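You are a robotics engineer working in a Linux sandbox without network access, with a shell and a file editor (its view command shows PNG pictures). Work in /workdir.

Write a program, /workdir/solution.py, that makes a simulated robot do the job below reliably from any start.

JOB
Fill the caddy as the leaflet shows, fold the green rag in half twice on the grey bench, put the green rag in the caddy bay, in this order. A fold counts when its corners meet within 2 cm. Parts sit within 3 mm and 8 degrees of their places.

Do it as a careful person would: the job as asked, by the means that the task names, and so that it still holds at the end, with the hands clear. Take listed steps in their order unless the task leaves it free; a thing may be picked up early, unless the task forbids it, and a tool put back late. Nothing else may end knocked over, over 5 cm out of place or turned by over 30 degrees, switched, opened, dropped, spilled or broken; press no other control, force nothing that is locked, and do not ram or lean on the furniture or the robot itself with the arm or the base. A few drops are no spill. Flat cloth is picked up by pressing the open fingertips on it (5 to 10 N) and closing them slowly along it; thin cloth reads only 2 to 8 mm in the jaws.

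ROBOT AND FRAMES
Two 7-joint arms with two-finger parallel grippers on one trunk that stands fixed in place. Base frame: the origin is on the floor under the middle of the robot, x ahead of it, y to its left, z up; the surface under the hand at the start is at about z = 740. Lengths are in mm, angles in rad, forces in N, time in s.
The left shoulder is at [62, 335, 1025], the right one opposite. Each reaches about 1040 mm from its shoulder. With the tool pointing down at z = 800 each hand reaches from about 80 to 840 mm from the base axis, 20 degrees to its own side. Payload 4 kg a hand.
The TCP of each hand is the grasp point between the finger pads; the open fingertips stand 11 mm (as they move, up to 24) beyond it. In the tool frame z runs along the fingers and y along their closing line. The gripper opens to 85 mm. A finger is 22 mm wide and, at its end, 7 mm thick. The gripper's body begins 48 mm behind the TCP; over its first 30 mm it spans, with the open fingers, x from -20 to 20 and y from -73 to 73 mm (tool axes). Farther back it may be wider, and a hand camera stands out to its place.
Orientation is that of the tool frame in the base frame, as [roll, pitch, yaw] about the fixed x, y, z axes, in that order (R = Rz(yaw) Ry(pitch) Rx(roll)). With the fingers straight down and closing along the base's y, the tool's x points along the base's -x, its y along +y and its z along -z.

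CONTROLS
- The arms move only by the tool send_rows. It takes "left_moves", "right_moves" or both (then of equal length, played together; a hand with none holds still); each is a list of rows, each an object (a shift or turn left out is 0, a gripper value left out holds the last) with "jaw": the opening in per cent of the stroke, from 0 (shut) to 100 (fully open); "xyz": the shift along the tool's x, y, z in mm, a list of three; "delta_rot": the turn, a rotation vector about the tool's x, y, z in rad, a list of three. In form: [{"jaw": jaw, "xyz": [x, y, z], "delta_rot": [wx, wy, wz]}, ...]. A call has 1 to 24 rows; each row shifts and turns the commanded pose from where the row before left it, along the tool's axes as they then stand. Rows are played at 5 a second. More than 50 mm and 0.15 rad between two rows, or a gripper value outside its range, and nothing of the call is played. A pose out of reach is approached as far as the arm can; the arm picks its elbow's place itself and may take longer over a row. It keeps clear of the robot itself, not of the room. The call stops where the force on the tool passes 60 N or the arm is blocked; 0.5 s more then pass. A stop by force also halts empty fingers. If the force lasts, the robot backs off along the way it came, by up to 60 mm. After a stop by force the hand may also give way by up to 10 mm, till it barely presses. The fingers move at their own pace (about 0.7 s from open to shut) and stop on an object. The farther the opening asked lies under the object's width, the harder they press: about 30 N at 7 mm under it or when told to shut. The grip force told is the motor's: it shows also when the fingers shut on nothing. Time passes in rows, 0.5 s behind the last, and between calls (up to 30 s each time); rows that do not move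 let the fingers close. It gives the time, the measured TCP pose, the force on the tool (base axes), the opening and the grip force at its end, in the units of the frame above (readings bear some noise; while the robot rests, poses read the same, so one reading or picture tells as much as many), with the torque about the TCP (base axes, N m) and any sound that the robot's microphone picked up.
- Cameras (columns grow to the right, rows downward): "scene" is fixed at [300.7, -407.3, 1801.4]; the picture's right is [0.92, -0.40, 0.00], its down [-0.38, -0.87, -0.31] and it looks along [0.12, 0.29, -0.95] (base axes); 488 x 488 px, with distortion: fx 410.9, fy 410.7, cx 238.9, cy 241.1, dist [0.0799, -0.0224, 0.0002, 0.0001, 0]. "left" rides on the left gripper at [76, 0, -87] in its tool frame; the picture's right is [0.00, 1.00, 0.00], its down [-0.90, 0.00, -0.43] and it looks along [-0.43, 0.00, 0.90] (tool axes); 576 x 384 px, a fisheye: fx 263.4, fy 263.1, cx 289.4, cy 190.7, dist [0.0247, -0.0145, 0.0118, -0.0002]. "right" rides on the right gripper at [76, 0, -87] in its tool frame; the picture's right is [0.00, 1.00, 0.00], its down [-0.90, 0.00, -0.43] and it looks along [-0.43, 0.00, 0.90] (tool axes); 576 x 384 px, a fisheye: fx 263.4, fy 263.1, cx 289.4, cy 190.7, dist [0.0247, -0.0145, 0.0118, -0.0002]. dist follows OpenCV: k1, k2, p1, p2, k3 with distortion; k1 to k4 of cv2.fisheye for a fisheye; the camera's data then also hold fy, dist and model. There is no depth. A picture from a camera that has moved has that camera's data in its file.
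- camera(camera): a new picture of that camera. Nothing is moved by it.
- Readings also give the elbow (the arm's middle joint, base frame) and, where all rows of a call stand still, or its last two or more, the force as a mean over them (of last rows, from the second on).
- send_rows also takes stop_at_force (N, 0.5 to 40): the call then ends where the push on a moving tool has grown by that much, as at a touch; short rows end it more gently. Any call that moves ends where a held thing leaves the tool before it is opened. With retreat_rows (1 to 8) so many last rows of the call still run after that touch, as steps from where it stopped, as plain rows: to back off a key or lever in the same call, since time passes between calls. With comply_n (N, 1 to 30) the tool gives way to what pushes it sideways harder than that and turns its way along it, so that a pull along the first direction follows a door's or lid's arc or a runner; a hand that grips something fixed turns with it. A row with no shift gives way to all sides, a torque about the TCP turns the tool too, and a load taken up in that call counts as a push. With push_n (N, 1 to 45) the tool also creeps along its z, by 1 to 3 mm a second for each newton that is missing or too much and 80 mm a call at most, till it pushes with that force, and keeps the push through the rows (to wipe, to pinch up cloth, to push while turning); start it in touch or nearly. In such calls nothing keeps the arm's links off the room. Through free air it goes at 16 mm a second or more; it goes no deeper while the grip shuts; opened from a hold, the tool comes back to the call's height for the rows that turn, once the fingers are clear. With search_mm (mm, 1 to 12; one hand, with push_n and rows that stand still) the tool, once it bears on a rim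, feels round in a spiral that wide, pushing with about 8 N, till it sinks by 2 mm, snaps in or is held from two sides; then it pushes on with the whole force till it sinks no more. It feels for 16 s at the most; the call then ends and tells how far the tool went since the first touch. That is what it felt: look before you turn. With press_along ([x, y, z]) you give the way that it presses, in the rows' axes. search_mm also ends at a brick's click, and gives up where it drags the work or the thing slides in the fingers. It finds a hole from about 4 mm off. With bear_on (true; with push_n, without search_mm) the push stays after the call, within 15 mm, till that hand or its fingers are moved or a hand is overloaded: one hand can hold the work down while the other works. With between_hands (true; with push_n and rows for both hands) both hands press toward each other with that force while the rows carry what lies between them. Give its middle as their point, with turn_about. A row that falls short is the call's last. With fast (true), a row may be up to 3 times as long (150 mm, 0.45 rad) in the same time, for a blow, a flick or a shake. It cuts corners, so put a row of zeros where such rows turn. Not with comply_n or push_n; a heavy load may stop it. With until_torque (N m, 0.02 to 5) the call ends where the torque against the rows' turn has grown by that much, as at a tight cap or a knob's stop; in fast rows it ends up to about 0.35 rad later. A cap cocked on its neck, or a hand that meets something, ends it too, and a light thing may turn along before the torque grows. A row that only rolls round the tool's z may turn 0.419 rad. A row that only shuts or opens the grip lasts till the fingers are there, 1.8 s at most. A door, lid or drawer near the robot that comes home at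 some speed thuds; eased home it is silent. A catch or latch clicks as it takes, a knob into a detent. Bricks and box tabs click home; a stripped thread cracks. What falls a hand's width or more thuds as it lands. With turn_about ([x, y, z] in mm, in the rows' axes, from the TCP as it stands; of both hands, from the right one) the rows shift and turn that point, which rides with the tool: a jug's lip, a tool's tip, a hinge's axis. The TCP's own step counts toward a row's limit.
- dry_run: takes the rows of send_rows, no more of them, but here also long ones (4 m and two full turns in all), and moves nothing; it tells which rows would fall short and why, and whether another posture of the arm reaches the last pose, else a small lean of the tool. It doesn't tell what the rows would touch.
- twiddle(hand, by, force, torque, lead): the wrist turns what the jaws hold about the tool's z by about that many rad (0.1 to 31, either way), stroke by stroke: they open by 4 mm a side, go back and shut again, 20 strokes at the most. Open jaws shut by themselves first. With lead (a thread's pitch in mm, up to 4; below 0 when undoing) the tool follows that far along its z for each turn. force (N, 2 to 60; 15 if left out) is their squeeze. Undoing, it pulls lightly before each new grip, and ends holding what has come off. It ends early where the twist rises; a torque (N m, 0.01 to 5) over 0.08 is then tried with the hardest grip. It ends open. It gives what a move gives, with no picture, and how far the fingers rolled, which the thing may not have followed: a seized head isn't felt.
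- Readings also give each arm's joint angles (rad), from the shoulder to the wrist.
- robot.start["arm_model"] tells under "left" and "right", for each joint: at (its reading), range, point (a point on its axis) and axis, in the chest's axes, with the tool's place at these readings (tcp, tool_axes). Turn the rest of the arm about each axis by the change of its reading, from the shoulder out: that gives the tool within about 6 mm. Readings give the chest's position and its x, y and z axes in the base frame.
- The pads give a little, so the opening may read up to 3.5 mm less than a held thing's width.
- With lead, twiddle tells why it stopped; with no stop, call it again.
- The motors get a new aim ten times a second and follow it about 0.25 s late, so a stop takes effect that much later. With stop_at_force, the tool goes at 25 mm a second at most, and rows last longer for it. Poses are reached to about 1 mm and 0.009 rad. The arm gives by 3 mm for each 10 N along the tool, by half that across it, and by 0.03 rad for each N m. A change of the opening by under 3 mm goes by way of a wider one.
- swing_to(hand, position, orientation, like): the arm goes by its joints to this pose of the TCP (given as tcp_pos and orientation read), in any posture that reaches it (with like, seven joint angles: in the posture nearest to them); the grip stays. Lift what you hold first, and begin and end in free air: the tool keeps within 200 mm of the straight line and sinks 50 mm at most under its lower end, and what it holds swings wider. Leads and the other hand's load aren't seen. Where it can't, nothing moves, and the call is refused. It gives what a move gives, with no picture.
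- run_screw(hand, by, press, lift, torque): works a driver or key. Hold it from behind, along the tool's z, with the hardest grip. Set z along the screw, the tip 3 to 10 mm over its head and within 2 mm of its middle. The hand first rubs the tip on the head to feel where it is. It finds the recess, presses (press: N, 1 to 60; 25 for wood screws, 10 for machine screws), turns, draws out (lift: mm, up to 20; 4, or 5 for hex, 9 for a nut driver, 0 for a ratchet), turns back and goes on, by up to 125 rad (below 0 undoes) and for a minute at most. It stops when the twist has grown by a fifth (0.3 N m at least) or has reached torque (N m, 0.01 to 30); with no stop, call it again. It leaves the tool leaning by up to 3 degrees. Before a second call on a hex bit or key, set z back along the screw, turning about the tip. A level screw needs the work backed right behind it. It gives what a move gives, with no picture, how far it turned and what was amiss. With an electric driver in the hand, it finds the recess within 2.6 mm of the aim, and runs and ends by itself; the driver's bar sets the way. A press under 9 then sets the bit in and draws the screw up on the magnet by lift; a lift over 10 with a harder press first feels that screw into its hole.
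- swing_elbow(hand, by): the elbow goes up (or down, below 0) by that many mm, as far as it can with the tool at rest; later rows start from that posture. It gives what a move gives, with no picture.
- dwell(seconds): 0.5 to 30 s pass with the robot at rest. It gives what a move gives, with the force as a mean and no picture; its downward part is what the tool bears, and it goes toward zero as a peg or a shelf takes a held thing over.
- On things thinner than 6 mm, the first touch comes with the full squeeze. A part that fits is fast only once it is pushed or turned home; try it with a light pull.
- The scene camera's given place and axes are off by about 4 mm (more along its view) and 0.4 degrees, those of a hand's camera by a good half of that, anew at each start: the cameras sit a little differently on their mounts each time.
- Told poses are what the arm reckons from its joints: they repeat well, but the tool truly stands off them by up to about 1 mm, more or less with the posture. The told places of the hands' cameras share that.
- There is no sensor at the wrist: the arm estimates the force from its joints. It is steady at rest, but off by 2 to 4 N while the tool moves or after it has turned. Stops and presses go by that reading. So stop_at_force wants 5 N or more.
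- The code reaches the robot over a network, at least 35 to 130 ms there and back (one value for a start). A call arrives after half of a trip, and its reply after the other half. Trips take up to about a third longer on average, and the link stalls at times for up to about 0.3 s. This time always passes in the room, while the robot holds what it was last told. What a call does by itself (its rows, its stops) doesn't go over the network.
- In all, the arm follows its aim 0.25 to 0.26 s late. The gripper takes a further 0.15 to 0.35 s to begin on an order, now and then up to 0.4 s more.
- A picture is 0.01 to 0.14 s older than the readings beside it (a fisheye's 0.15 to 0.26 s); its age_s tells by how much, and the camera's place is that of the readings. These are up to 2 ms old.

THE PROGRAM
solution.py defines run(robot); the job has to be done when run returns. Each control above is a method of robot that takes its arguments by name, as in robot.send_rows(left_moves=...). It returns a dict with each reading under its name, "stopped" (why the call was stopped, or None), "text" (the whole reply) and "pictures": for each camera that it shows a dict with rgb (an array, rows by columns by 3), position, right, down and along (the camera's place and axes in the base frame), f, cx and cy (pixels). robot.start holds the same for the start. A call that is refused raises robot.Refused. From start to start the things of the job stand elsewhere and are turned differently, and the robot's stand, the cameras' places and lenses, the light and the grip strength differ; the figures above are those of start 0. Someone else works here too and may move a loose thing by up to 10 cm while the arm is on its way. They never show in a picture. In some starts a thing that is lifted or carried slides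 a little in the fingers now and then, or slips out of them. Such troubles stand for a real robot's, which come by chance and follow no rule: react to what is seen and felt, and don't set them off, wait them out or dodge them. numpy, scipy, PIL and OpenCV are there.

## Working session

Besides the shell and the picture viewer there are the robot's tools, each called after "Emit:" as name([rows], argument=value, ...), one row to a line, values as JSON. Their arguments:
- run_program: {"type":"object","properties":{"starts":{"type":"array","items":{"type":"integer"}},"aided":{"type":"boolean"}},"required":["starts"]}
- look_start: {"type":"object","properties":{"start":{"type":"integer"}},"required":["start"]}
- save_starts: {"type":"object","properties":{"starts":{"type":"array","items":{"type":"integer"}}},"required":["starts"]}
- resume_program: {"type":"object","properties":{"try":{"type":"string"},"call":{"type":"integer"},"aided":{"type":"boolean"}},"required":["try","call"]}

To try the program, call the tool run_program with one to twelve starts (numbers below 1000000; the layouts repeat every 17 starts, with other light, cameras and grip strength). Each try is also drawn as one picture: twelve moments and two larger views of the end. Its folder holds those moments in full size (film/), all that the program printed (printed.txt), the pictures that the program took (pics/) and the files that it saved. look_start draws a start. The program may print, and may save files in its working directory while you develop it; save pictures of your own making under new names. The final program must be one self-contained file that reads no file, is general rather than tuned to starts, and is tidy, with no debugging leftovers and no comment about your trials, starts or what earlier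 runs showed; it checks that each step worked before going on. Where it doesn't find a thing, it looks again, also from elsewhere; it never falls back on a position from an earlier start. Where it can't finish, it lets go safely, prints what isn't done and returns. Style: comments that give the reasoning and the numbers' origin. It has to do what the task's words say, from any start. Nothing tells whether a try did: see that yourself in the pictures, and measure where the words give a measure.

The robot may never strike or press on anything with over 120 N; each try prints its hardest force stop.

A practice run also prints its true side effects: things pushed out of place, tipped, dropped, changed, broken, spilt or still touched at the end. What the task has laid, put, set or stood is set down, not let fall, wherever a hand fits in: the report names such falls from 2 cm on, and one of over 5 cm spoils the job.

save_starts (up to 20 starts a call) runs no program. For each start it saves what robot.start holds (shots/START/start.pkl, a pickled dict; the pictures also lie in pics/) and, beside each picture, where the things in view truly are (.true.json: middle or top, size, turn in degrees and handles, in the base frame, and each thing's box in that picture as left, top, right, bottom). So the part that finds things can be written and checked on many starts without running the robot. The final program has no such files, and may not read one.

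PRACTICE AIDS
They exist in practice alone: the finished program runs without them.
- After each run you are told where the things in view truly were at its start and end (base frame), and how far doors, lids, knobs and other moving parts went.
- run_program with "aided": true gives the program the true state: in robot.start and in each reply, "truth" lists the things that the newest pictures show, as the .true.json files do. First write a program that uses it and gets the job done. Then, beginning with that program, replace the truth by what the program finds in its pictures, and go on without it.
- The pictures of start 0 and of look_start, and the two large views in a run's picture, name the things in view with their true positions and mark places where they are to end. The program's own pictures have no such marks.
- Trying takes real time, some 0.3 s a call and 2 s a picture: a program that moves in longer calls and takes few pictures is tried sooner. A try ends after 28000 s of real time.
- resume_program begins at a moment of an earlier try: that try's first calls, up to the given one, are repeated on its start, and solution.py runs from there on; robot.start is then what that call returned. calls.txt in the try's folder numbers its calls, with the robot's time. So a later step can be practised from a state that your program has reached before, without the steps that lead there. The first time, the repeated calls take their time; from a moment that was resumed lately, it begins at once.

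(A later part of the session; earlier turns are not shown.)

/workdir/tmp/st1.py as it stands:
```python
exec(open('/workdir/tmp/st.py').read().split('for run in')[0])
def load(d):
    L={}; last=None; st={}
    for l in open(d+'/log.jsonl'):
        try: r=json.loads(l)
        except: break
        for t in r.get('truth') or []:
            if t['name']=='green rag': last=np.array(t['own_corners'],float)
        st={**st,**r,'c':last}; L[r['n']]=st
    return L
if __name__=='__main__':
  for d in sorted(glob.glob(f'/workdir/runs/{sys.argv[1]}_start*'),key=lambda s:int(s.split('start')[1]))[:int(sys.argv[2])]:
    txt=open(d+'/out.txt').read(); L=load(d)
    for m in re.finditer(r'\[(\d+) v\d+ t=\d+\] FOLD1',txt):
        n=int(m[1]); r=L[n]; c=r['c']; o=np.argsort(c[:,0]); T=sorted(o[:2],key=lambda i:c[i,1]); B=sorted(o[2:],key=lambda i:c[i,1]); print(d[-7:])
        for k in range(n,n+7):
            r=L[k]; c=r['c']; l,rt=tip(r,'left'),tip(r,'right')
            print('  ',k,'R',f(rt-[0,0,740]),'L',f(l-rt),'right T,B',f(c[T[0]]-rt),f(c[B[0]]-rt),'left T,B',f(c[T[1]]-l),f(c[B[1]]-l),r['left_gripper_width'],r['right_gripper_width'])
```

Emit:
run_program(starts=[73,74,75,76,77,78,79,80,81,82,83], aided=true)

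```text
start 73: the program ran to its end; ended at 580 s after 251 calls; force stops 0; side effects: none; picture: runs/061_start73/film.png
truly, at the start (base frame, mm): paint caddy middle [495.0, -194.0, 757.0], turned 78.0 degrees; orange dropper bottle middle [393.0, -491.0, 779.0], turned -88.0 degrees; brown dropper bottle middle [427.0, -538.0, 779.0], turned -67.0 degrees; grey dropper bottle middle [628.0, -422.0, 779.0], turned 55.0 degrees; yellow pigment jar middle [418.0, -622.0, 761.0], turned 23.0 degrees; white rinsing cup middle [444.0, -706.0, 768.0], turned 161.0 degrees; red stippling brush middle [572.0, -613.0, 818.0], turned -90.0 degrees; green rag middle [534.0, 106.0, 768.0], its own corners [[560.0, 150.0, 744.0], [464.0, 121.0, 741.0], [493.0, 109.0, 788.0], [656.0, 127.0, 741.0]], 21% lying open; caddy bay top [508.0, -134.0, 746.0], turned 78.0 degrees; bottle board middle [577.0, -613.0, 753.0], turned -90.0 degrees
truly, at the end (base frame, mm): paint caddy middle [495.0, -194.0, 757.0], turned 78.0 degrees; orange dropper bottle middle [393.0, -491.0, 779.0], turned -88.0 degrees; brown dropper bottle middle [427.0, -538.0, 779.0], turned -67.0 degrees; grey dropper bottle middle [628.0, -422.0, 779.0], turned 55.0 degrees; yellow pigment jar middle [418.0, -622.0, 761.0], turned 23.0 degrees; white rinsing cup middle [444.0, -706.0, 768.0], turned 161.0 degrees; red stippling brush middle [572.0, -613.0, 818.0], turned -90.0 degrees; green rag middle [499.0, -133.0, 750.0], its own corners [[443.0, -50.0, 750.0], [444.0, -62.0, 747.0], [437.0, -58.0, 748.0], [439.0, -51.0, 749.0]], 27% lying open; caddy bay top [508.0, -134.0, 746.0], turned 78.0 degrees; bottle board middle [577.0, -613.0, 753.0], turned -90.0 degrees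; paint caddy leaflet middle [813.0, -254.0, 873.0], turned -79.0 degrees

start 74: the program ran to its end; ended at 728 s after 310 calls; force stops 0; side effects: none; picture: runs/061_start74/film.png
truly, at the start (base frame, mm): paint caddy middle [551.0, -119.0, 757.0], turned -97.0 degrees; orange dropper bottle middle [419.0, -465.0, 779.0], turned 145.0 degrees; brown dropper bottle middle [411.0, -411.0, 779.0], turned 22.0 degrees; grey dropper bottle middle [505.0, -520.0, 787.0], turned -104.0 degrees; yellow pigment jar middle [585.0, -365.0, 769.0], turned 100.0 degrees; white rinsing cup middle [637.0, -498.0, 768.0], turned -93.0 degrees; red stippling brush middle [519.0, -432.0, 818.0], turned -94.0 degrees; green rag middle [518.0, 212.0, 764.0], its own corners [[528.0, 262.0, 741.0], [433.0, 227.0, 743.0], [498.0, 240.0, 809.0], [627.0, 235.0, 741.0]], 24% lying open; grey bench top [775.0, -70.0, 740.0], turned -90.0 degrees; caddy bay top [543.0, -180.0, 746.0], turned -97.0 degrees; bottle board middle [524.0, -433.0, 753.0], turned -94.0 degrees; paint caddy leaflet middle [847.0, -185.0, 873.0], turned -100.0 degrees
truly, at the end (base frame, mm): paint caddy middle [551.0, -119.0, 757.0], turned -97.0 degrees; orange dropper bottle middle [419.0, -465.0, 779.0], turned 145.0 degrees; brown dropper bottle middle [411.0, -411.0, 779.0], turned 22.0 degrees; grey dropper bottle middle [505.0, -520.0, 787.0], turned -104.0 degrees; yellow pigment jar middle [585.0, -365.0, 769.0], turned 100.0 degrees; white rinsing cup middle [637.0, -498.0, 768.0], turned -93.0 degrees; red stippling brush middle [519.0, -432.0, 818.0], turned -94.0 degrees; green rag middle [584.0, 292.0, 742.0], its own corners [[672.0, 146.0, 748.0], [450.0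, 145.0, 741.0], [442.0, 438.0, 741.0], [661.0, 439.0, 744.0]], 87% lying open; grey bench top [775.0, -70.0, 740.0], turned -90.0 degrees; caddy bay top [543.0, -180.0, 746.0], turned -97.0 degrees; orange t-shirt middle [972.0, 428.0, 784.0], its own corners (two of the hem, then the upper outer ends) [[878.0, 419.0, 743.0], [982.0, 447.0, 742.0], [891.0, 299.0, 752.0], [903.0, 487.0, 741.0]], the middle of its top edge [1082.0, 395.0, 745.0], 12% lying open; rusty roadside barrier middle [705.0, 763.0, 752.0], turned -86.0 degrees; paint caddy leaflet middle [847.0, -185.0, 873.0], turned -100.0 degrees; orange pigment tin middle [825.0, 792.0, 749.0], turned -100.0 degrees

start 75: the program ran to its end; ended at 799 s after 337 calls; force stops 0; side effects: none; picture: runs/061_start75/film.png
truly, at the start (base frame, mm): paint caddy middle [503.0, -161.0, 757.0], turned 74.0 degrees; orange dropper bottle middle [355.0, -534.0, 779.0], turned 50.0 degrees; brown dropper bottle middle [344.0, -604.0, 779.0], turned 17.0 degrees; grey dropper bottle middle [403.0, -435.0, 779.0], turned -105.0 degrees; yellow pigment jar middle [445.0, -609.0, 761.0], turned 75.0 degrees; white rinsing cup middle [340.0, -421.0, 768.0], turned -22.0 degrees; red stippling brush middle [506.0, -475.0, 818.0], turned -86.0 degrees; green rag middle [503.0, 131.0, 761.0], its own corners [[513.0, 172.0, 741.0], [409.0, 126.0, 749.0], [466.0, 163.0, 791.0], [602.0, 200.0, 742.0]], 22% lying open; grey bench top [725.0, -120.0, 740.0], turned -90.0 degrees; caddy bay top [520.0, -102.0, 746.0], turned 74.0 degrees; bottle board middle [511.0, -474.0, 753.0], turned -86.0 degrees
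truly, at the end (base frame, mm): paint caddy middle [503.0, -161.0, 757.0], turned 74.0 degrees; orange dropper bottle middle [355.0, -534.0, 779.0], turned 50.0 degrees; brown dropper bottle middle [344.0, -604.0, 779.0], turned 17.0 degrees; grey dropper bottle middle [403.0, -435.0, 779.0], turned -105.0 degrees; yellow pigment jar middle [445.0, -609.0, 761.0], turned 75.0 degrees; white rinsing cup middle [340.0, -421.0, 768.0], turned -22.0 degrees; red stippling brush middle [506.0, -475.0, 818.0], turned -86.0 degrees; green rag middle [509.0, -93.0, 751.0], its own corners [[464.0, -3.0, 752.0], [467.0, -4.0, 749.0], [474.0, -7.0, 747.0], [469.0, -4.0, 753.0]], 27% lying open; grey bench top [725.0, -120.0, 740.0], turned -90.0 degrees; caddy bay top [520.0, -102.0, 746.0], turned 74.0 degrees; bottle board middle [511.0, -474.0, 753.0], turned -86.0 degrees; paint caddy leaflet middle [818.0, -218.0, 873.0], turned -100.0 degrees

start 76: the program ran to its end; ended at 714 s after 305 calls; force stops 0; side effects: none; picture: runs/061_start76/film.png
truly, at the start (base frame, mm): paint caddy middle [525.0, -154.0, 757.0], turned 66.0 degrees; orange dropper bottle middle [616.0, -393.0, 779.0], turned -40.0 degrees; brown dropper bottle middle [591.0, -543.0, 779.0], turned -94.0 degrees; grey dropper bottle middle [652.0, -538.0, 779.0], turned 79.0 degrees; yellow pigment jar middle [547.0, -405.0, 769.0], turned -11.0 degrees; white rinsing cup middle [428.0, -530.0, 774.0], turned 101.0 degrees; red stippling brush middle [500.0, -488.0, 818.0], turned -90.0 degrees; green rag middle [505.0, 169.0, 763.0], its own corners [[521.0, 202.0, 741.0], [424.0, 175.0, 741.0], [454.0, 184.0, 781.0], [628.0, 207.0, 741.0]], 20% lying open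; grey bench top [775.0, -120.0, 740.0], turned -90.0 degrees; caddy bay top [550.0, -97.0, 746.0], turned 66.0 degrees; bottle board middle [505.0, -488.0, 753.0], turned -90.0 degrees
truly, at the end (base frame, mm): paint caddy middle [525.0, -154.0, 757.0], turned 66.0 degrees; orange dropper bottle middle [616.0, -393.0, 779.0], turned -40.0 degrees; brown dropper bottle middle [591.0, -543.0, 779.0], turned -94.0 degrees; grey dropper bottle middle [652.0, -538.0, 779.0], turned 79.0 degrees; yellow pigment jar middle [547.0, -405.0, 769.0], turned -11.0 degrees; white rinsing cup middle [428.0, -530.0, 774.0], turned 101.0 degrees; red stippling brush middle [500.0, -488.0, 818.0], turned -90.0 degrees; green rag middle [542.0, -90.0, 750.0], its own corners [[515.0, 0.0, 747.0], [512.0, -1.0, 761.0], [508.0, 4.0, 749.0], [507.0, 2.0, 747.0]], 27% lying open; grey bench top [775.0, -120.0, 740.0], turned -90.0 degrees; caddy bay top [550.0, -98.0, 746.0], turned 66.0 degrees; bottle board middle [505.0, -488.0, 753.0], turned -90.0 degrees; paint caddy leaflet middle [852.0, -236.0, 873.0], turned -95.0 degrees

start 77: the program ran to its end; ended at 738 s after 322 calls; force stops 0; side effects: none; picture: runs/061_start77/film.png
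truly, at the start (base frame, mm): paint caddy middle [487.0, -159.0, 757.0], turned 96.0 degrees; orange dropper bottle middle [662.0, -601.0, 779.0], turned 110.0 degrees; brown dropper bottle middle [588.0, -422.0, 779.0], turned -178.0 degrees; grey dropper bottle middle [615.0, -541.0, 779.0], turned 129.0 degrees; yellow pigment jar middle [367.0, -532.0, 761.0], turned 3.0 degrees; white rinsing cup middle [344.0, -448.0, 768.0], turned -86.0 degrees; red stippling brush middle [460.0, -485.0, 818.0], turned -90.0 degrees; green rag middle [528.0, 107.0, 758.0], its own corners [[538.0, 132.0, 741.0], [416.0, 115.0, 741.0], [555.0, 15.0, 777.0], [631.0, 128.0, 741.0]], 34% lying open; caddy bay top [480.0, -97.0, 746.0], turned 96.0 degrees; bottle board middle [465.0, -485.0, 753.0], turned -90.0 degrees; paint caddy leaflet middle [739.0, -217.0, 873.0], turned -86.0 degrees
truly, at the end (base frame, mm): paint caddy middle [487.0, -159.0, 757.0], turned 96.0 degrees; orange dropper bottle middle [662.0, -601.0, 779.0], turned 110.0 degrees; brown dropper bottle middle [588.0, -422.0, 779.0], turned -178.0 degrees; grey dropper bottle middle [615.0, -541.0, 779.0], turned 129.0 degrees; yellow pigment jar middle [367.0, -532.0, 761.0], turned 3.0 degrees; white rinsing cup middle [344.0, -448.0, 768.0], turned -86.0 degrees; red stippling brush middle [460.0, -485.0, 818.0], turned -90.0 degrees; green rag middle [534.0, 249.0, 744.0], its own corners [[384.0, 111.0, 741.0], [605.0, 114.0, 747.0], [593.0, 395.0, 754.0], [435.0, 400.0, 741.0]], 76% lying open; caddy bay top [480.0, -97.0, 746.0], turned 96.0 degrees; orange t-shirt middle [922.0, 378.0, 784.0], its own corners (two of the hem, then the upper outer ends) [[828.0, 369.0, 743.0], [932.0, 397.0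, 742.0], [841.0, 249.0, 752.0], [853.0, 437.0, 741.0]], the middle of its top edge [1032.0, 345.0, 745.0], 12% lying open; rusty roadside barrier middle [655.0, 713.0, 752.0], turned -86.0 degrees; paint caddy leaflet middle [739.0, -217.0, 873.0], turned -86.0 degrees; orange pigment tin middle [775.0, 742.0, 749.0], turned -100.0 degrees

start 78: the program ran to its end; ended at 543 s after 230 calls; force stops 0; side effects: none; picture: runs/061_start78/film.png
truly, at the start (base frame, mm): paint caddy middle [469.0, -215.0, 757.0], turned -79.0 degrees; orange dropper bottle middle [382.0, -634.0, 787.0], turned -115.0 degrees; brown dropper bottle middle [538.0, -566.0, 779.0], turned 158.0 degrees; grey dropper bottle middle [296.0, -470.0, 779.0], turned 39.0 degrees; yellow pigment jar middle [440.0, -551.0, 769.0], turned 130.0 degrees; white rinsing cup middle [345.0, -707.0, 772.0], turned -6.0 degrees; red stippling brush middle [416.0, -593.0, 818.0], turned -93.0 degrees; green rag middle [450.0, 39.0, 764.0], its own corners [[456.0, 72.0, 741.0], [363.0, 25.0, 741.0], [389.0, 52.0, 790.0], [538.0, 79.0, 741.0]], 19% lying open; grey bench top [675.0, -220.0, 740.0], turned -90.0 degrees; caddy bay top [481.0, -276.0, 746.0], turned -79.0 degrees; bottle board middle [421.0, -594.0, 753.0], turned -93.0 degrees; paint caddy leaflet middle [762.0, -332.0, 873.0], turned -86.0 degrees
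truly, at the end (base frame, mm): paint caddy middle [469.0, -215.0, 757.0], turned -79.0 degrees; orange dropper bottle middle [382.0, -634.0, 787.0], turned -115.0 degrees; brown dropper bottle middle [538.0, -566.0, 779.0], turned 158.0 degrees; grey dropper bottle middle [296.0, -470.0, 779.0], turned 39.0 degrees; yellow pigment jar middle [440.0, -551.0, 769.0], turned 130.0 degrees; white rinsing cup middle [345.0, -707.0, 772.0], turned -6.0 degrees; red stippling brush middle [416.0, -593.0, 818.0], turned -93.0 degrees; green rag middle [466.0, -279.0, 751.0], its own corners [[382.0, -220.0, 751.0], [386.0, -232.0, 747.0], [384.0, -230.0, 749.0], [381.0, -223.0, 750.0]], 27% lying open; grey bench top [675.0, -220.0, 740.0], turned -90.0 degrees; caddy bay top [481.0, -276.0, 746.0], turned -79.0 degrees; bottle board middle [421.0, -594.0, 753.0], turned -93.0 degrees; paint caddy leaflet middle [762.0, -332.0, 873.0], turned -86.0 degrees

start 79: the program ran to its end; ended at 730 s after 302 calls; force stops 0; side effects: none; picture: runs/061_start79/film.png
truly, at the start (base frame, mm): paint caddy middle [535.0, -97.0, 757.0], turned -99.0 degrees; orange dropper bottle middle [681.0, -437.0, 779.0], turned 11.0 degrees; brown dropper bottle middle [653.0, -519.0, 779.0], turned 106.0 degrees; grey dropper bottle middle [386.0, -511.0, 779.0], turned 7.0 degrees; yellow pigment jar middle [423.0, -411.0, 761.0], turned 65.0 degrees; white rinsing cup middle [413.0, -589.0, 768.0], turned 54.0 degrees; red stippling brush middle [537.0, -489.0, 818.0], turned -87.0 degrees; green rag middle [552.0, 154.0, 762.0], its own corners [[527.0, 211.0, 759.0], [487.0, 166.0, 741.0], [561.0, 141.0, 794.0], [659.0, 171.0, 741.0]], 24% lying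 open; caddy bay top [525.0, -158.0, 746.0], turned -99.0 degrees; bottle board middle [542.0, -488.0, 753.0], turned -87.0 degrees; paint caddy leaflet middle [825.0, -235.0, 873.0], turned -91.0 degrees
truly, at the end (base frame, mm): paint caddy middle [535.0, -97.0, 757.0], turned -99.0 degrees; orange dropper bottle middle [681.0, -437.0, 779.0], turned 11.0 degrees; brown dropper bottle middle [653.0, -519.0, 779.0], turned 106.0 degrees; grey dropper bottle middle [386.0, -511.0, 779.0], turned 7.0 degrees; yellow pigment jar middle [423.0, -411.0, 761.0], turned 65.0 degrees; white rinsing cup middle [413.0, -589.0, 768.0], turned 54.0 degrees; red stippling brush middle [537.0, -489.0, 818.0], turned -87.0 degrees; green rag middle [579.0, 317.0, 742.0], its own corners [[665.0, 425.0, 762.0], [680.0, 193.0, 757.0], [460.0, 153.0, 741.0], [423.0, 409.0, 741.0]], 83% lying open; grey bench top [775.0, -120.0, 740.0], turned -90.0 degrees; caddy bay top [525.0, -158.0, 746.0], turned -99.0 degrees; orange t-shirt middle [972.0, 378.0, 784.0], its own corners (two of the hem, then the upper outer ends) [[878.0, 369.0, 743.0], [982.0, 397.0, 742.0], [891.0, 249.0, 752.0], [903.0, 437.0, 741.0]], the middle of its top edge [1082.0, 345.0, 745.0], 12% lying open; rusty roadside barrier middle [705.0, 713.0, 752.0], turned -86.0 degrees; orange pigment tin middle [825.0, 742.0, 749.0], turned -100.0 degrees

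start 80: the program ran to its end; ended at 729 s after 303 calls; force stops 0; side effects: none; picture: runs/061_start80/film.png
truly, at the start (base frame, mm): paint caddy middle [489.0, -94.0, 757.0], turned 72.0 degrees; orange dropper bottle middle [444.0, -558.0, 779.0], turned -46.0 degrees; brown dropper bottle middle [427.0, -359.0, 787.0], turned 166.0 degrees; grey dropper bottle middle [579.0, -421.0, 752.0], turned -98.0 degrees; yellow pigment jar middle [354.0, -342.0, 761.0], turned -113.0 degrees; white rinsing cup middle [654.0, -600.0, 768.0], turned 24.0 degrees; red stippling brush middle [469.0, -410.0, 818.0], turned -94.0 degrees; green rag middle [503.0, 232.0, 765.0], its own corners [[511.0, 268.0, 762.0], [406.0, 253.0, 744.0], [456.0, 277.0, 788.0], [608.0, 265.0, 741.0]], 21% lying open; grey bench top [725.0, -70.0, 740.0], turned -90.0 degrees; caddy bay top [508.0, -35.0, 746.0], turned 72.0 degrees; bottle board middle [474.0, -410.0, 753.0], turned -94.0 degrees; paint caddy leaflet middle [779.0, -157.0, 873.0], turned -92.0 degrees
truly, at the end (base frame, mm): paint caddy middle [489.0, -94.0, 757.0], turned 72.0 degrees; orange dropper bottle middle [444.0, -558.0, 779.0], turned -46.0 degrees; brown dropper bottle middle [427.0, -359.0, 787.0], turned 166.0 degrees; grey dropper bottle middle [579.0, -421.0, 752.0], turned -98.0 degrees; yellow pigment jar middle [354.0, -342.0, 761.0], turned -113.0 degrees; white rinsing cup middle [654.0, -600.0, 768.0], turned 24.0 degrees; red stippling brush middle [469.0, -410.0, 818.0], turned -94.0 degrees; green rag middle [525.0, 326.0, 741.0], its own corners [[612.0, 179.0, 749.0], [602.0, 472.0, 743.0], [384.0, 472.0, 741.0], [389.0, 178.0, 741.0]], 89% lying open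; grey bench top [725.0, -70.0, 740.0], turned -90.0 degrees; caddy bay top [508.0, -35.0, 746.0], turned 72.0 degrees; orange t-shirt middle [922.0, 428.0, 784.0], its own corners (two of the hem, then the upper outer ends) [[828.0, 420.0, 743.0], [932.0, 447.0, 742.0], [841.0, 299.0, 752.0], [853.0, 488.0, 741.0]], the middle of its top edge [1032.0, 396.0, 745.0], 12% lying open; rusty roadside barrier middle [655.0, 763.0, 752.0], turned -86.0 degrees; orange pigment tin middle [775.0, 793.0, 749.0], turned -100.0 degrees; paint caddy leaflet middle [779.0, -157.0, 873.0], turned -92.0 degrees

start 81: the program ran to its end; ended at 727 s after 302 calls; force stops 0; side effects: none; picture: runs/061_start81/film.png
truly, at the start (base frame, mm): paint caddy middle [386.0, -132.0, 757.0], turned 111.0 degrees; orange dropper bottle middle [481.0, -621.0, 779.0], turned -28.0 degrees; brown dropper bottle middle [489.0, -397.0, 779.0], turned -45.0 degrees; grey dropper bottle middle [247.0, -415.0, 779.0], turned -87.0 degrees; yellow pigment jar middle [370.0, -505.0, 769.0], turned -92.0 degrees; white rinsing cup middle [522.0, -494.0, 768.0], turned 79.0 degrees; red stippling brush middle [350.0, -447.0, 818.0], turned -94.0 degrees; green rag middle [415.0, 176.0, 764.0], its own corners [[432.0, 211.0, 741.0], [338.0, 187.0, 741.0], [344.0, 195.0, 778.0], [511.0, 211.0, 741.0]], 19% lying open; grey bench top [625.0, -70.0, 740.0], turned -90.0 degrees; caddy bay top [364.0, -74.0, 746.0], turned 111.0 degrees; bottle board middle [355.0, -448.0, 753.0], turned -94.0 degrees; paint caddy leaflet middle [711.0, -179.0, 873.0], turned -76.0 degrees
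truly, at the end (base frame, mm): paint caddy middle [386.0, -132.0, 757.0], turned 111.0 degrees; orange dropper bottle middle [481.0, -621.0, 779.0], turned -28.0 degrees; brown dropper bottle middle [489.0, -397.0, 779.0], turned -45.0 degrees; grey dropper bottle middle [247.0, -415.0, 779.0], turned -87.0 degrees; yellow pigment jar middle [370.0, -505.0, 769.0], turned -92.0 degrees; white rinsing cup middle [522.0, -494.0, 768.0], turned 79.0 degrees; red stippling brush middle [350.0, -447.0, 818.0], turned -94.0 degrees; green rag middle [532.0, 278.0, 744.0], its own corners [[602.0, 135.0, 760.0], [626.0, 392.0, 742.0], [448.0, 277.0, 741.0], [375.0, 163.0, 741.0]], 68% lying open; grey bench top [625.0, -70.0, 740.0], turned -90.0 degrees; caddy bay top [364.0, -74.0, 746.0], turned 111.0 degrees; orange t-shirt middle [822.0, 428.0, 784.0], its own corners (two of the hem, then the upper outer ends) [[728.0, 420.0, 743.0], [832.0, 447.0, 742.0], [741.0, 299.0, 752.0], [753.0, 488.0, 741.0]], the middle of its top edge [932.0, 396.0, 745.0], 12% lying open; paint caddy leaflet middle [711.0, -179.0, 873.0], turned -76.0 degrees; rusty roadside barrier middle [555.0, 763.0, 752.0], turned -86.0 degrees; orange pigment tin middle [675.0, 793.0, 749.0], turned -100.0 degrees

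start 82: the program ran to its end; ended at 625 s after 262 calls; force stops 0; side effects: none; picture: runs/061_start82/film.png
truly, at the start (base frame, mm): paint caddy middle [512.0, -195.0, 757.0], turned -91.0 degrees; orange dropper bottle middle [613.0, -445.0, 779.0], turned 31.0 degrees; brown dropper bottle middle [634.0, -731.0, 779.0], turned 31.0 degrees; grey dropper bottle middle [658.0, -603.0, 779.0], turned -88.0 degrees; yellow pigment jar middle [422.0, -460.0, 761.0], turned -178.0 degrees; white rinsing cup middle [503.0, -712.0, 768.0], turned -146.0 degrees; red stippling brush middle [510.0, -535.0, 818.0], turned -90.0 degrees; green rag middle [501.0, 127.0, 763.0], its own corners [[530.0, 159.0, 741.0], [412.0, 129.0, 741.0], [480.0, 184.0, 763.0], [598.0, 123.0, 741.0]], 21% lying open; grey bench top [775.0, -170.0, 740.0], turned -90.0 degrees; caddy bay top [511.0, -257.0, 746.0], turned -91.0 degrees; bottle board middle [515.0, -535.0, 753.0], turned -90.0 degrees
truly, at the end (base frame, mm): paint caddy middle [512.0, -195.0, 757.0], turned -91.0 degrees; orange dropper bottle middle [613.0, -445.0, 779.0], turned 31.0 degrees; brown dropper bottle middle [634.0, -731.0, 779.0], turned 31.0 degrees; grey dropper bottle middle [658.0, -603.0, 779.0], turned -88.0 degrees; yellow pigment jar middle [422.0, -460.0, 761.0], turned -178.0 degrees; white rinsing cup middle [503.0, -712.0, 768.0], turned -146.0 degrees; red stippling brush middle [510.0, -535.0, 818.0], turned -90.0 degrees; green rag middle [501.0, -249.0, 751.0], its own corners [[431.0, -186.0, 761.0], [426.0, -182.0, 750.0], [430.0, -176.0, 747.0], [442.0, -175.0, 747.0]], 27% lying open; grey bench top [775.0, -170.0, 740.0], turned -90.0 degrees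; caddy bay top [511.0, -257.0, 746.0], turned -91.0 degrees; bottle board middle [515.0, -535.0, 753.0], turned -90.0 degrees; paint caddy leaflet middle [857.0, -284.0, 873.0], turned -96.0 degrees

start 83: the program ran to its end; ended at 842 s after 363 calls; force stops 0; side effects: none; picture: runs/061_start83/film.png
truly, at the start (base frame, mm): paint caddy middle [530.0, -130.0, 757.0], turned 178.0 degrees; orange dropper bottle middle [611.0, -354.0, 779.0], turned 115.0 degrees; brown dropper bottle middle [606.0, -607.0, 779.0], turned 170.0 degrees; grey dropper bottle middle [417.0, -558.0, 779.0], turned 130.0 degrees; yellow pigment jar middle [669.0, -472.0, 761.0], turned -139.0 degrees; white rinsing cup middle [393.0, -398.0, 768.0], turned 77.0 degrees; red stippling brush middle [510.0, -435.0, 818.0], turned -90.0 degrees; green rag middle [539.0, 184.0, 759.0], its own corners [[556.0, 240.0, 746.0], [454.0, 213.0, 743.0], [617.0, 201.0, 762.0], [638.0, 213.0, 741.0]], 25% lying open; grey bench top [775.0, -70.0, 740.0], turned -90.0 degrees; caddy bay top [468.0, -128.0, 746.0], turned 178.0 degrees; bottle board middle [515.0, -435.0, 753.0], turned -90.0 degrees; paint caddy leaflet middle [853.0, -194.0, 873.0], turned -90.0 degrees
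truly, at the end (base frame, mm): paint caddy middle [530.0, -130.0, 757.0], turned 178.0 degrees; orange dropper bottle middle [611.0, -354.0, 779.0], turned 115.0 degrees; brown dropper bottle middle [606.0, -607.0, 779.0], turned 170.0 degrees; grey dropper bottle middle [417.0, -558.0, 779.0], turned 130.0 degrees; yellow pigment jar middle [669.0, -472.0, 761.0], turned -139.0 degrees; white rinsing cup middle [393.0, -398.0, 768.0], turned 77.0 degrees; red stippling brush middle [510.0, -435.0, 818.0], turned -90.0 degrees; green rag middle [586.0, 206.0, 746.0], its own corners [[643.0, 360.0, 754.0], [667.0, 94.0, 758.0], [450.0, 66.0, 745.0], [483.0, 231.0, 745.0]], 59% lying open; grey bench top [775.0, -70.0, 740.0], turned -90.0 degrees; caddy bay top [468.0, -128.0, 746.0], turned 178.0 degrees; orange t-shirt middle [972.0, 428.0, 784.0], its own corners (two of the hem, then the upper outer ends) [[878.0, 420.0, 743.0], [982.0, 447.0, 742.0], [891.0, 299.0, 752.0], [903.0, 488.0, 741.0]], the middle of its top edge [1082.0, 396.0, 745.0], 12% lying open; paint caddy leaflet middle [853.0, -194.0, 873.0], turned -90.0 degrees
```

```bash
cd /workdir; export OMP_NUM_THREADS=1; python3 tmp/rb.py 061; python3 tmp/st2.py 061;  python3 tmp/cv.py 061 STOWED 120 1.25 5
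```

```text
061_start73 <92s #45 v12 OPEN> L6.0 2@25; E122 v12 L2.4 0@16; E323 v13 R2.4 2@73; laid 273 0.54 v14| R2.4 1@31; laid 255 0.69 v15| L2.4 3@29 R2.4 2@24; laid 261 0.81 v16| L2.4 3@58 R2.4 2@60; <292s #124 v17 FOLD1 1.6 [127,125,-52,-54]> laid 246 0.47 v17| <305s #130 v17 F1 [8,8]> <315s #134 v18 HALF top-bottom [[-5,6],[-8,1]] z [-10,6,1,-10] [298. 144.]> <325s #137 v18 OVER jut 29 2.8 1.45> held 12 off 9 <341s #146 v20 F2 (np.float64(3.0000000000000497),144.99999999999994) top 757.0> <352s #149 v20 TROUBLE the grip on the rag's end reads 14.0 mm (np.float64(3.0000000000000497),144.99999999999994)> <381s #167 v22 OPEN> L2.4 3@103; E272 v22 R2.4 2@60; laid 195 0.56 v23| L2.4 0@27 R2.4 1@24; laid 269 0.82 v24| L2.4 0@60 R2.4 1@58; <496s #216 v25 FOLD1 1.6 [128,126,-54,-54]> laid 249 0.47 v25| <509s #222 v25 F1 [8,10]> <519s #226 v26 HALF top-bottom [[-7,-3],[-9,-4]] z [-8,3,6,-2] [297. 145.]> <529s #229 v26 OVER jut 25 2.8 1.45> held 10 off 12 <546s #238 v28 F2 (np.float64(1.0),151.5) top 754.0> <557s #241 v28 OVER jut 45 5.2 1.45> <566s #245 v29 BAY 111 0.2 4.4 max 44> STOWED 12 centre [-8.9  0.9  4. ] <580s #251 v30 CHECKED [151.9 143.1   0.9  -1.   -1. ]>

061_start74 <90s #47 v12 OPEN> L6.4 1@34; E188 v12 L1.9 0@29; E289 v13 R4.0 1@54; laid 264 0.44 v14| R1.6 2@38; laid 209 0.7 v15| L2.4 2@23 R2.4 1@28; laid 267 0.81 v16| L2.4 2@44 R2.4 1@59; <292s #127 v17 FOLD1 1.6 [129,126,-32,-55]> laid 246 0.5 v17| <308s #133 v17 F1 [34,80]> <318s #137 v18 HALF top-bottom [[-6,-33],[-79,-11]] z [3,1,-35,-1] [302. 151.]> <328s #140 v18 OVER jut 23 2.4 1.2> held 73 off 85 <346s #149 v20 F2 (np.float64(2.000000000000007),148.50000000000006) top 771.0> <358s #153 v20 OVER jut 42 4.5 1.35> <367s #157 v21 BAY 114 0.2 3.5 max 66> STOWED 93 centre [-6.9 -1.9  8. ] <379s #163 v22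 TROUBLE the rag is not all in the bay (179.4247283935547,166.08229064941406,np.float64(0.8497691417553797))> <400s #174 v24 OPEN> L1.9 2@27; E306 v24 R3.2 3@6; laid 260 0.58 v25| <485s #210 v28 OPEN> L2.9 0@39; E278 v28 R3.5 1@36; laid 255 0.33 v29| R2.9 1@37; laid 196 0.36 v30| <592s #253 v31 OPEN> L12.8 2@34; E364 v31 R2.4 0@48; laid 372 0.41 v32| R1.9 1@35; laid 217 0.81 v33| L2.9 3@24 R2.4 0@30; laid 264 0.78 v34| <728s #310 v34 TROUBLE the rag could not be spread (179.4247283935547,166.08229064941406,np.float64(0.8497691417553797))>

061_start75 <87s #44 v12 OPEN> L2.2 2@32; E247 v12 L2.2 3@41; E354 v13 R0.0 0@75; 8 R2.2 0@59; laid 319 0.57 v14| {!91 ['the right wrist leant on something, up to 8 N: ']} R2.2 2@33; laid 241 0.77 v15| L3.0 0@20 R2.2 1@25; laid 251 0.71 v16| L2.2 3@96 R2.2 2@30; laid 159 0.7 v17| L2.2 0@40 R3.0 1@25; laid 235 0.68 v18| L2.2 3@34 R2.2 2@80; laid 188 0.82 v19| L2.2 3@54 R2.2 2@61; <401s #175 v20 FOLD1 1.5 [127,127,-50,-53]> laid 249 0.47 v20| <415s #181 v20 F1 [6,8]> <425s #185 v21 HALF top-bottom [[-6,1],[-8,0]] z [-10,1,1,-10] [300. 143.]> <435s #188 v21 OVER jut 27 3.0 1.35> held 7 off 8 <451s #197 v23 F2 (np.float64(8.00000000000005),148.99999999999994) top 758.0> <462s #200 v23 OVER jut 47 4.8 1.45> <472s #204 v24 BAY 108 0.2 4.4 max 41> STOWED 11 centre [-12.   14.8   5. ] <486s #210 v25 CHECKED [143.7 142.8   0.9  -1.   -6.5]> <504s #221 v27 OPEN> L2.2 2@38; E324 v27 R1.9 0@9; laid 288 0.55 v28| R2.2 2@29; laid 239 0.79 v29| L6.3 0@20 R2.2 1@24; laid 252 0.78 v30| L2.2 3@90 R2.2 2@28; laid 169 0.8 v31| L2.2 3@109 R2.2 2@60; <712s #301 v32 FOLD1 1.7 [128,125,-52,-104]> laid 245 0.46 v32| <727s #307 v32 F1 [9,5]> <737s #311 v33 HALF top-bottom [[-8,5],[-3,4]] z [-11,2,1,-13] [289. 144.]> <748s #314 v33 OVER jut 30 3.0 1.35> held 16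 off 16 <764s #323 v35 F2 (np.float64(7.5),153.49999999999997) top 765.0> <776s #327 v35 OVER jut 49 10.4 1.45> <785s #331 v36 BAY 106 0.2 4.1 max 25> STOWED 11 centre [-10.9   8.8   5. ] <799s #337 v37 CHECKED [144.  141.1   0.9  -1.   -4.5]>

061_start76 <86s #45 v12 OPEN> L2.7 1@50; E117 v12 L2.0 3@24; E301 v13 R2.0 0@52; laid 245 0.56 v14| R2.4 2@32; laid 258 0.54 v15| L6.0 3@17 R2.4 1@23; laid 210 0.46 v16| <269s #119 v17 OPEN> L2.4 1@22; E298 v17 R1.5 0@59; laid 273 0.82 v18| L2.4 1@118 R2.4 0@17; <357s #156 v20 FOLD1 1.7 [128,125,-6,-117]> laid 238 0.47 v20| <370s #162 v20 F1 [7,19]> <380s #166 v21 HALF top-bottom [[-7,2],[-13,14]] z [1,-17,-3,2] [298. 146.]> <390s #169 v21 OVER jut 27 2.7 1.3> held 21 off 13 <406s #178 v23 F2 (np.float64(0.5000000000000355),149.49999999999994) top 759.0> <415s #181 v23 OVER jut 33 5.6 1.45> <425s #185 v24 BAY 123 0.2 4.8 max 67> STOWED 13 centre [-3.1  4.4  5. ] <438s #191 v25 CHECKED [152.3 146.2   0.9   1.    0. ]> <456s #202 v27 OPEN> L2.7 1@106; E292 v27 R2.0 0@81; laid 238 0.59 v28| L2.4 2@24 R2.4 3@25; laid 268 0.8 v29| L2.4 1@27 R2.4 0@28; laid 262 0.82 v30| L2.4 1@41 R2.4 0@61; <630s #269 v31 FOLD1 1.6 [127,126,-40,-54]> laid 247 0.46 v31| <644s #275 v31 F1 [6,13]> <654s #279 v32 HALF top-bottom [[-6,0],[-6,12]] z [1,-17,-6,3] [298. 146.]> <664s #282 v32 OVER jut 27 2.7 1.3> held 18 off 8 <680s #291 v34 F2 (np.float64(3.500000000000007),149.0) top 763.0> <691s #295 v34 OVER jut 40 5.6 1.45> <701s #299 v35 BAY 116 0.2 5.3 max 57> STOWED 8 centre [-8.7  9.3  4. ] <714s #305 v36 CHECKED [150.5 148.    0.9   2.5  -0.5]>

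061_start77 <130s #62 v12 OPEN> L3.1 0@42; E210 v12 L1.0 3@108; 8 L2.4 2@83; E283 v13 R2.1 1@63; laid 217 0.35 v14| <250s #111 v15 OPEN> L1.0 3@34; 8 L2.4 2@35; E211 v15 L3.1 1@63; E275 v16 R2.8 3@99; laid 194 0.47 v17| L2.4 2@27 R0.7 3@33; 8 R2.4 3@30; laid 258 0.82 v18| L2.4 2@58 R2.4 3@58; <427s #188 v19 FOLD1 1.5 [127,125,-51,-53]> laid 245 0.47 v19| <439s #194 v19 F1 [1,8]> <450s #198 v20 HALF top-bottom [[-1,-1],[-8,0]] z [7,0,-11,1] [287. 146.]> <460s #201 v20 OVER jut 27 2.8 1.35> held 6 off 7 <475s #210 v22 F2 (np.float64(3.5000000000000497),147.99999999999997) top 757.0> <486s #213 v22 OVER jut 39 5.6 1.45> <495s #217 v23 BAY 118 0.2 5.2 max 46> STOWED 12 centre [-10.    6.6   4. ] <508s #224 v24 CHECKED [153.4 148.9   0.9   2.5   7. ]> <527s #235 v26 OPEN> {!240 STOP stopped in row 2 (left hand): the held thing left the tool; the commanded pose is now the } L0.0 2@103; 8 L1.8 2@90; E259 v26 L2.1 0@46; E265 v27 R7.7 1@15; laid 204 0.27 v28| <639s #283 v29 OPEN> L2.8 2@25; E326 v29 R2.4 0@69; laid 303 0.56 v30| R2.4 1@45; laid 202 0.72 v31| <738s #322 v31 TROUBLE the rag could not be spread (153.4002685546875,148.90939331054688,np.float64(0.9246263427900221),np>

061_start78 <96s #47 v12 OPEN> L4.4 2@35; E119 v12 <125s #58 v13 TROUBLE the rag is not in view None> <148s #70 v15 OPEN> L3.2 0@23; E336 v15 R2.8 2@76; laid 323 0.5 v16| R2.4 3@31; laid 202 0.66 v17| L2.4 1@39 R2.4 2@23; laid 215 0.63 v18| <298s #129 v19 OPEN> L2.0 3@36; E338 v19 R2.0 2@24; laid 315 0.47 v20| R2.4 0@29; laid 244 0.76 v21| L2.4 0@27 R2.4 1@23; laid 263 0.84 v22| L2.4 0@61 R2.4 1@59; <461s #195 v23 FOLD1 1.6 [127,126,-54,-55]> laid 245 0.47 v23| <473s #201 v23 F1 [4,3]> <483s #205 v24 HALF top-bottom [[-3,2],[-1,3]] z [-14,2,2,-4] [290. 146.]> <493s #208 v24 OVER jut 29 2.8 1.45> held 10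 off 9 <510s #217 v26 F2 (np.float64(3.0),152.0) top 752.0> <521s #220 v26 OVER jut 47 8.8 1.45> <531s #224 v27 BAY 108 0.2 4.8 max 44> STOWED 13 centre [-14.1  -4.3   5. ] <543s #230 v28 CHECKED [145.9 141.4   0.9  -0.5  -2. ]>

061_start79 <90s #45 v12 OPEN> L6.0 1@17; E180 v12 L1.6 3@37; 8 L2.0 3@41; E342 v13 R2.3 2@39; laid 303 0.54 v14| R2.3 2@31; laid 231 0.66 v15| L3.6 0@24 R2.3 1@25; laid 197 0.64 v16| <291s #126 v17 OPEN> L2.3 1@21; E280 v17 R2.0 2@74; laid 262 0.31 v18| R2.9 2@23; laid 308 0.32 v19| <400s #172 v21 OPEN> L2.3 1@49; E233 v21 L2.0 0@47; E275 v22 R3.6 1@70; laid 207 0.36 v23| <521s #216 v24 OPEN> L2.0 3@38; E310 v24 R3.6 0@35; laid 259 0.35 v25| R2.3 2@40; laid 221 0.65 v26| L2.3 0@20 R2.3 1@23; laid 238 0.72 v27| L6.8 3@22 R2.3 2@18; laid 250 0.77 v28| L2.3 0@29 R2.3 1@24; laid 199 0.74 v29| <730s #302 v29 TROUBLE the rag could not be spread None>

061_start80 <91s #46 v12 OPEN> L4.1 2@19; E160 v12 L2.4 0@20; E234 v13 L2.7 1@27; E320 v14 R2.4 0@90; laid 265 0.44 v15| R2.4 2@32; laid 215 0.87 v16| L2.4 1@124 R2.4 0@126; <288s #126 v17 FOLD1 1.4 [127,126,-123,-124]> laid 251 0.45 v17| <302s #132 v17 F1 [9,4]> <314s #136 v18 HALF top-bottom [[-8,-4],[-4,2]] z [1,-14,-7,3] [287. 147.]> <324s #139 v18 OVER jut 27 2.4 1.2> held 11 off 11 <340s #148 v20 F2 (np.float64(6.0),150.0) top 756.0> <350s #151 v20 OVER jut 38 6.1 1.35> <360s #155 v21 BAY 117 0.2 4.4 max 42> STOWED 11 centre [-8.1  6.2  4. ] <373s #161 v22 CHECKED [149.9 146.3   0.9  -1.   -7.5]> <392s #172 v24 OPEN> L2.4 1@100; E266 v24 L2.0 2@16; E248 v25 L2.4 1@18; E316 v26 R2.4 3@84; laid 291 0.54 v27| R2.0 3@40; laid 209 0.42 v28| <580s #246 v29 OPEN> L2.4 2@35; E329 v29 R2.4 1@68; laid 317 0.59 v30| R2.4 3@40; laid 225 0.77 v31| L2.4 1@24 R2.4 0@27; laid 263 0.8 v32| <729s #303 v32 TROUBLE the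 rag could not be spread (149.92384338378906,146.32066345214844,np.float64(0.9052760004938386),n>

061_start81 <97s #45 v12 OPEN> L6.0 2@20; E142 v12 L2.8 3@21; E249 v13 L2.3 2@39; E372 v14 R3.7 0@42; laid 382 0.4 v15| R4.8 1@20; laid 222 0.38 v16| <294s #119 v17 OPEN> L3.2 0@45; E365 v17 R4.8 2@34; {!141 STOP stopped in row 7 (right hand): the held thing left the tool; the commanded pose is now the} <357s #141 v18 TROUBLE the rag slipped None> <386s #157 v20 OPEN> L6.4 1@46; E268 v20 R5.3 2@40; laid 262 0.27 v21| <460s #189 v23 OPEN> {!193 STOP stopped in row 2 (left hand): the held thing left the tool; the commanded pose is now the } L0.0 1@21; 8 L3.2 1@16; E198 v23 L3.2 2@36; E253 v24 L4.8 0@45; E263 v25 L3.7 2@33; E251 v26 <618s #257 v28 OPEN> L1.6 1@36; 8 L2.1 1@18; E362 v28 R1.6 3@83; laid 346 0.54 v29| R2.3 2@35; laid 263 0.59 v30| <727s #302 v30 TROUBLE the rag could not be spread None>

061_start82 <92s #46 v12 OPEN> L4.0 2@35; E114 v12 <119s #57 v13 TROUBLE the rag is not in view None> <141s #69 v15 OPEN> L3.1 3@19; E307 v15 R2.1 2@16; laid 280 0.51 v16| R2.3 2@26; laid 235 0.7 v17| L2.3 0@28 R2.3 1@24; laid 265 0.84 v18| L2.3 0@62 R2.3 1@59; <304s #132 v19 FOLD1 1.6 [127,126,-54,-55]> laid 247 0.48 v19| <317s #138 v19 F1 [6,9]> <327s #142 v20 HALF top-bottom [[-6,-2],[-9,-2]] z [-11,1,4,-4] [297. 144.]> <337s #145 v20 OVER jut 26 2.7 1.45> held 10 off 6 <354s #154 v22 F2 (np.float64(1.0),148.00000000000003) top 754.0> <365s #157 v22 OVER jut 47 6.3 1.45> <375s #161 v23 BAY 108 0.2 4.8 max 45> STOWED 9 centre [-13.8   1.5   5. ] <387s #167 v24 CHECKED [152.  142.6   0.9  -0.5  -3.5]> <408s #179 v26 OPEN> L2.3 1@37; E328 v26 R4.4 2@35; laid 341 0.37 v27| R2.3 3@38; laid 207 0.81 v28| L2.3 1@130 R2.3 3@129; <535s #227 v29 FOLD1 1.6 [126,125,-126,-127]> laid 246 0.45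 v29| <550s #233 v29 F1 [6,17]> <561s #237 v30 HALF top-bottom [[-3,-5],[-15,8]] z [-31,-14,2,1] [296. 144.]> <572s #240 v30 OVER jut 35 3.6 1.4> held 38 off 9 <588s #249 v32 F2 (np.float64(-1.4999999999999645),147.00000000000006) top 762.0> <599s #252 v32 OVER jut 37 4.0 1.45> <610s #256 v33 BAY 118 0.2 3.6 max 49> STOWED 17 centre [-10.2   7.7   5. ] <625s #262 v34 CHECKED [151.  146.4   0.9  -1.    4.5]>

061_start83 <86s #44 v12 OPEN> L2.8 1@38; E156 v12 L3.2 3@16; E265 v13 L11.2 1@41; E301 v14 R0.8 2@6; 8 R2.0 2@19; laid 257 0.39 v15| R3.6 2@22; laid 209 0.39 v16| L2.0 0@23 R2.0 2@42; laid 263 0.49 v17| L2.4 1@29 R2.4 2@24; laid 261 0.84 v18| L2.4 1@55 R2.4 2@61; <376s #161 v19 FOLD1 1.6 [126,126,-50,-56]> laid 247 0.45 v19| <389s #167 v19 F1 [5,4]> <399s #171 v20 HALF top-bottom [[-4,3],[-4,2]] z [-11,-13,1,2] [294. 143.]> <409s #174 v20 OVER jut 31 2.4 1.15> held 7 off 6 <424s #183 v22 F2 (np.float64(4.499999999999979),145.5) top 756.0> <435s #186 v22 TROUBLE the grip on the rag's end reads 10.8 mm (np.float64(4.499999999999979),145.5)> <462s #204 v24 OPEN> L2.4 1@107; E274 v24 R3.2 2@96; laid 200 0.38 v25| L3.6 1@13 R0.0 2@39; 8 R2.0 2@41; laid 319 0.31 v26| <583s #254 v27 OPEN> L2.8 1@47; E256 v27 R2.0 2@125; laid 173 0.44 v28| <645s #281 v29 OPEN> L2.0 1@99; E270 v29 R3.2 2@77; laid 194 0.28 v30| <709s #308 v31 OPEN> L2.8 3@16; E251 v31 L2.4 0@42; E313 v32 R2.0 1@48; laid 295 0.67 v33| R2.4 1@35; laid 206 0.56 v34| <842s #363 v34 TROUBLE the rag could not be spread (np.float64(4.499999999999979),145.5)>

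start73 bench out ( -0, -6,  2, -3) side ( -0,  4,  1, -2) start73 bench out ( -0,  2, -0, -1) side ( -0,  7, 12,  6)  jut 45 5.2 1.45 hang (123,128,126,118) bay out (  0,  8,  7,  3) side (  0,  2, 10, 12) z (  1,  2,  3,  4)
start74 bench out ( -0, 34, 38, 55) side ( -0,  8, 12,-65)  jut 42 4.5 1.35 hang ( 82,121,121,135) bay out (  0, 68, 72, 92) side (  0, 29, 42,-13) z (  1,  2,  3, 12)
start75 bench out ( -0, -1, -3, -4) side ( -0,  5,  7,  3)  jut 47 4.8 1.45 hang (122,129,128,123) bay out (  0,  8, 10, 10) side (  0, -0,  3, -5) z (  1,  3,  6,  7)
start75 bench out ( -0, -5, -9,-14) side ( -0,  6,  3,  7)  jut 49 10.4 1.45 hang (125,129,128,118) bay out (  0,  8, 11,  6) side (  0,  1,  1,  1) z (  1,  3,  6,  7)
start76 bench out ( -0, -2,  3, -6) side ( -0,  5, 11,  1) hang (117,121,126,113) bay out (  0,  6, 11,  0) side (  0,  1,  7, -1) z (  1,  3,  5, 18)
start76 bench out ( -0, -1, -1, -7) side ( -0,  5,  8,  2)  jut 40 5.6 1.45 hang (118,124,125,113) bay out (  0,  8,  8,  2) side (  0, -1,  1, -2) z (  1,  1,  3, 15)
start77 bench out ( -0,  1,  3, -4) side ( -0, -0,  2,  2)  jut 39 5.6 1.45 hang (125,129,127,113) bay out (  0,  5,  7, -2) side (  0, -1,  5,  8) z (  1,  2,  3,  9)
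start78 bench out ( -0, -3, -3, -5) side ( -0,  3,  8,  8)  jut 47 8.8 1.45 hang (128,130,130,122) bay out (  0,  2,  3,  2) side (  0,  2, 10, 13) z (  1,  3,  4,  5)
start80 bench out ( -0,  3, -0, -3) side ( -0,  7, 11,  8)  jut 38 6.1 1.35 hang (120,128,127,121) bay out (  0,  8,  9,  5) side (  0,  3,  5,  4) z (  1,  3,  6,  9)
start82 bench out ( -0,  2,  1, -2) side ( -0,  5,  4,  1)  jut 47 6.3 1.45 hang (124,129,124,116) bay out (  0,  8,  7,  4) side (  0,  1,  5,  6) z (  1,  5,  6,  7)
start82 bench out ( -0,  7,  2, -0) side ( -0, -2,  1, -8)  jut 37 4.0 1.45 hang (122,127,128,118) bay out (  0, 12, 16, 11) side (  0, -1, -7,-11) z (  1,  1,  4, 15)
start83 bench out ( -0, -3, -0, -5) side ( -0,  3,  2,  3) 
```

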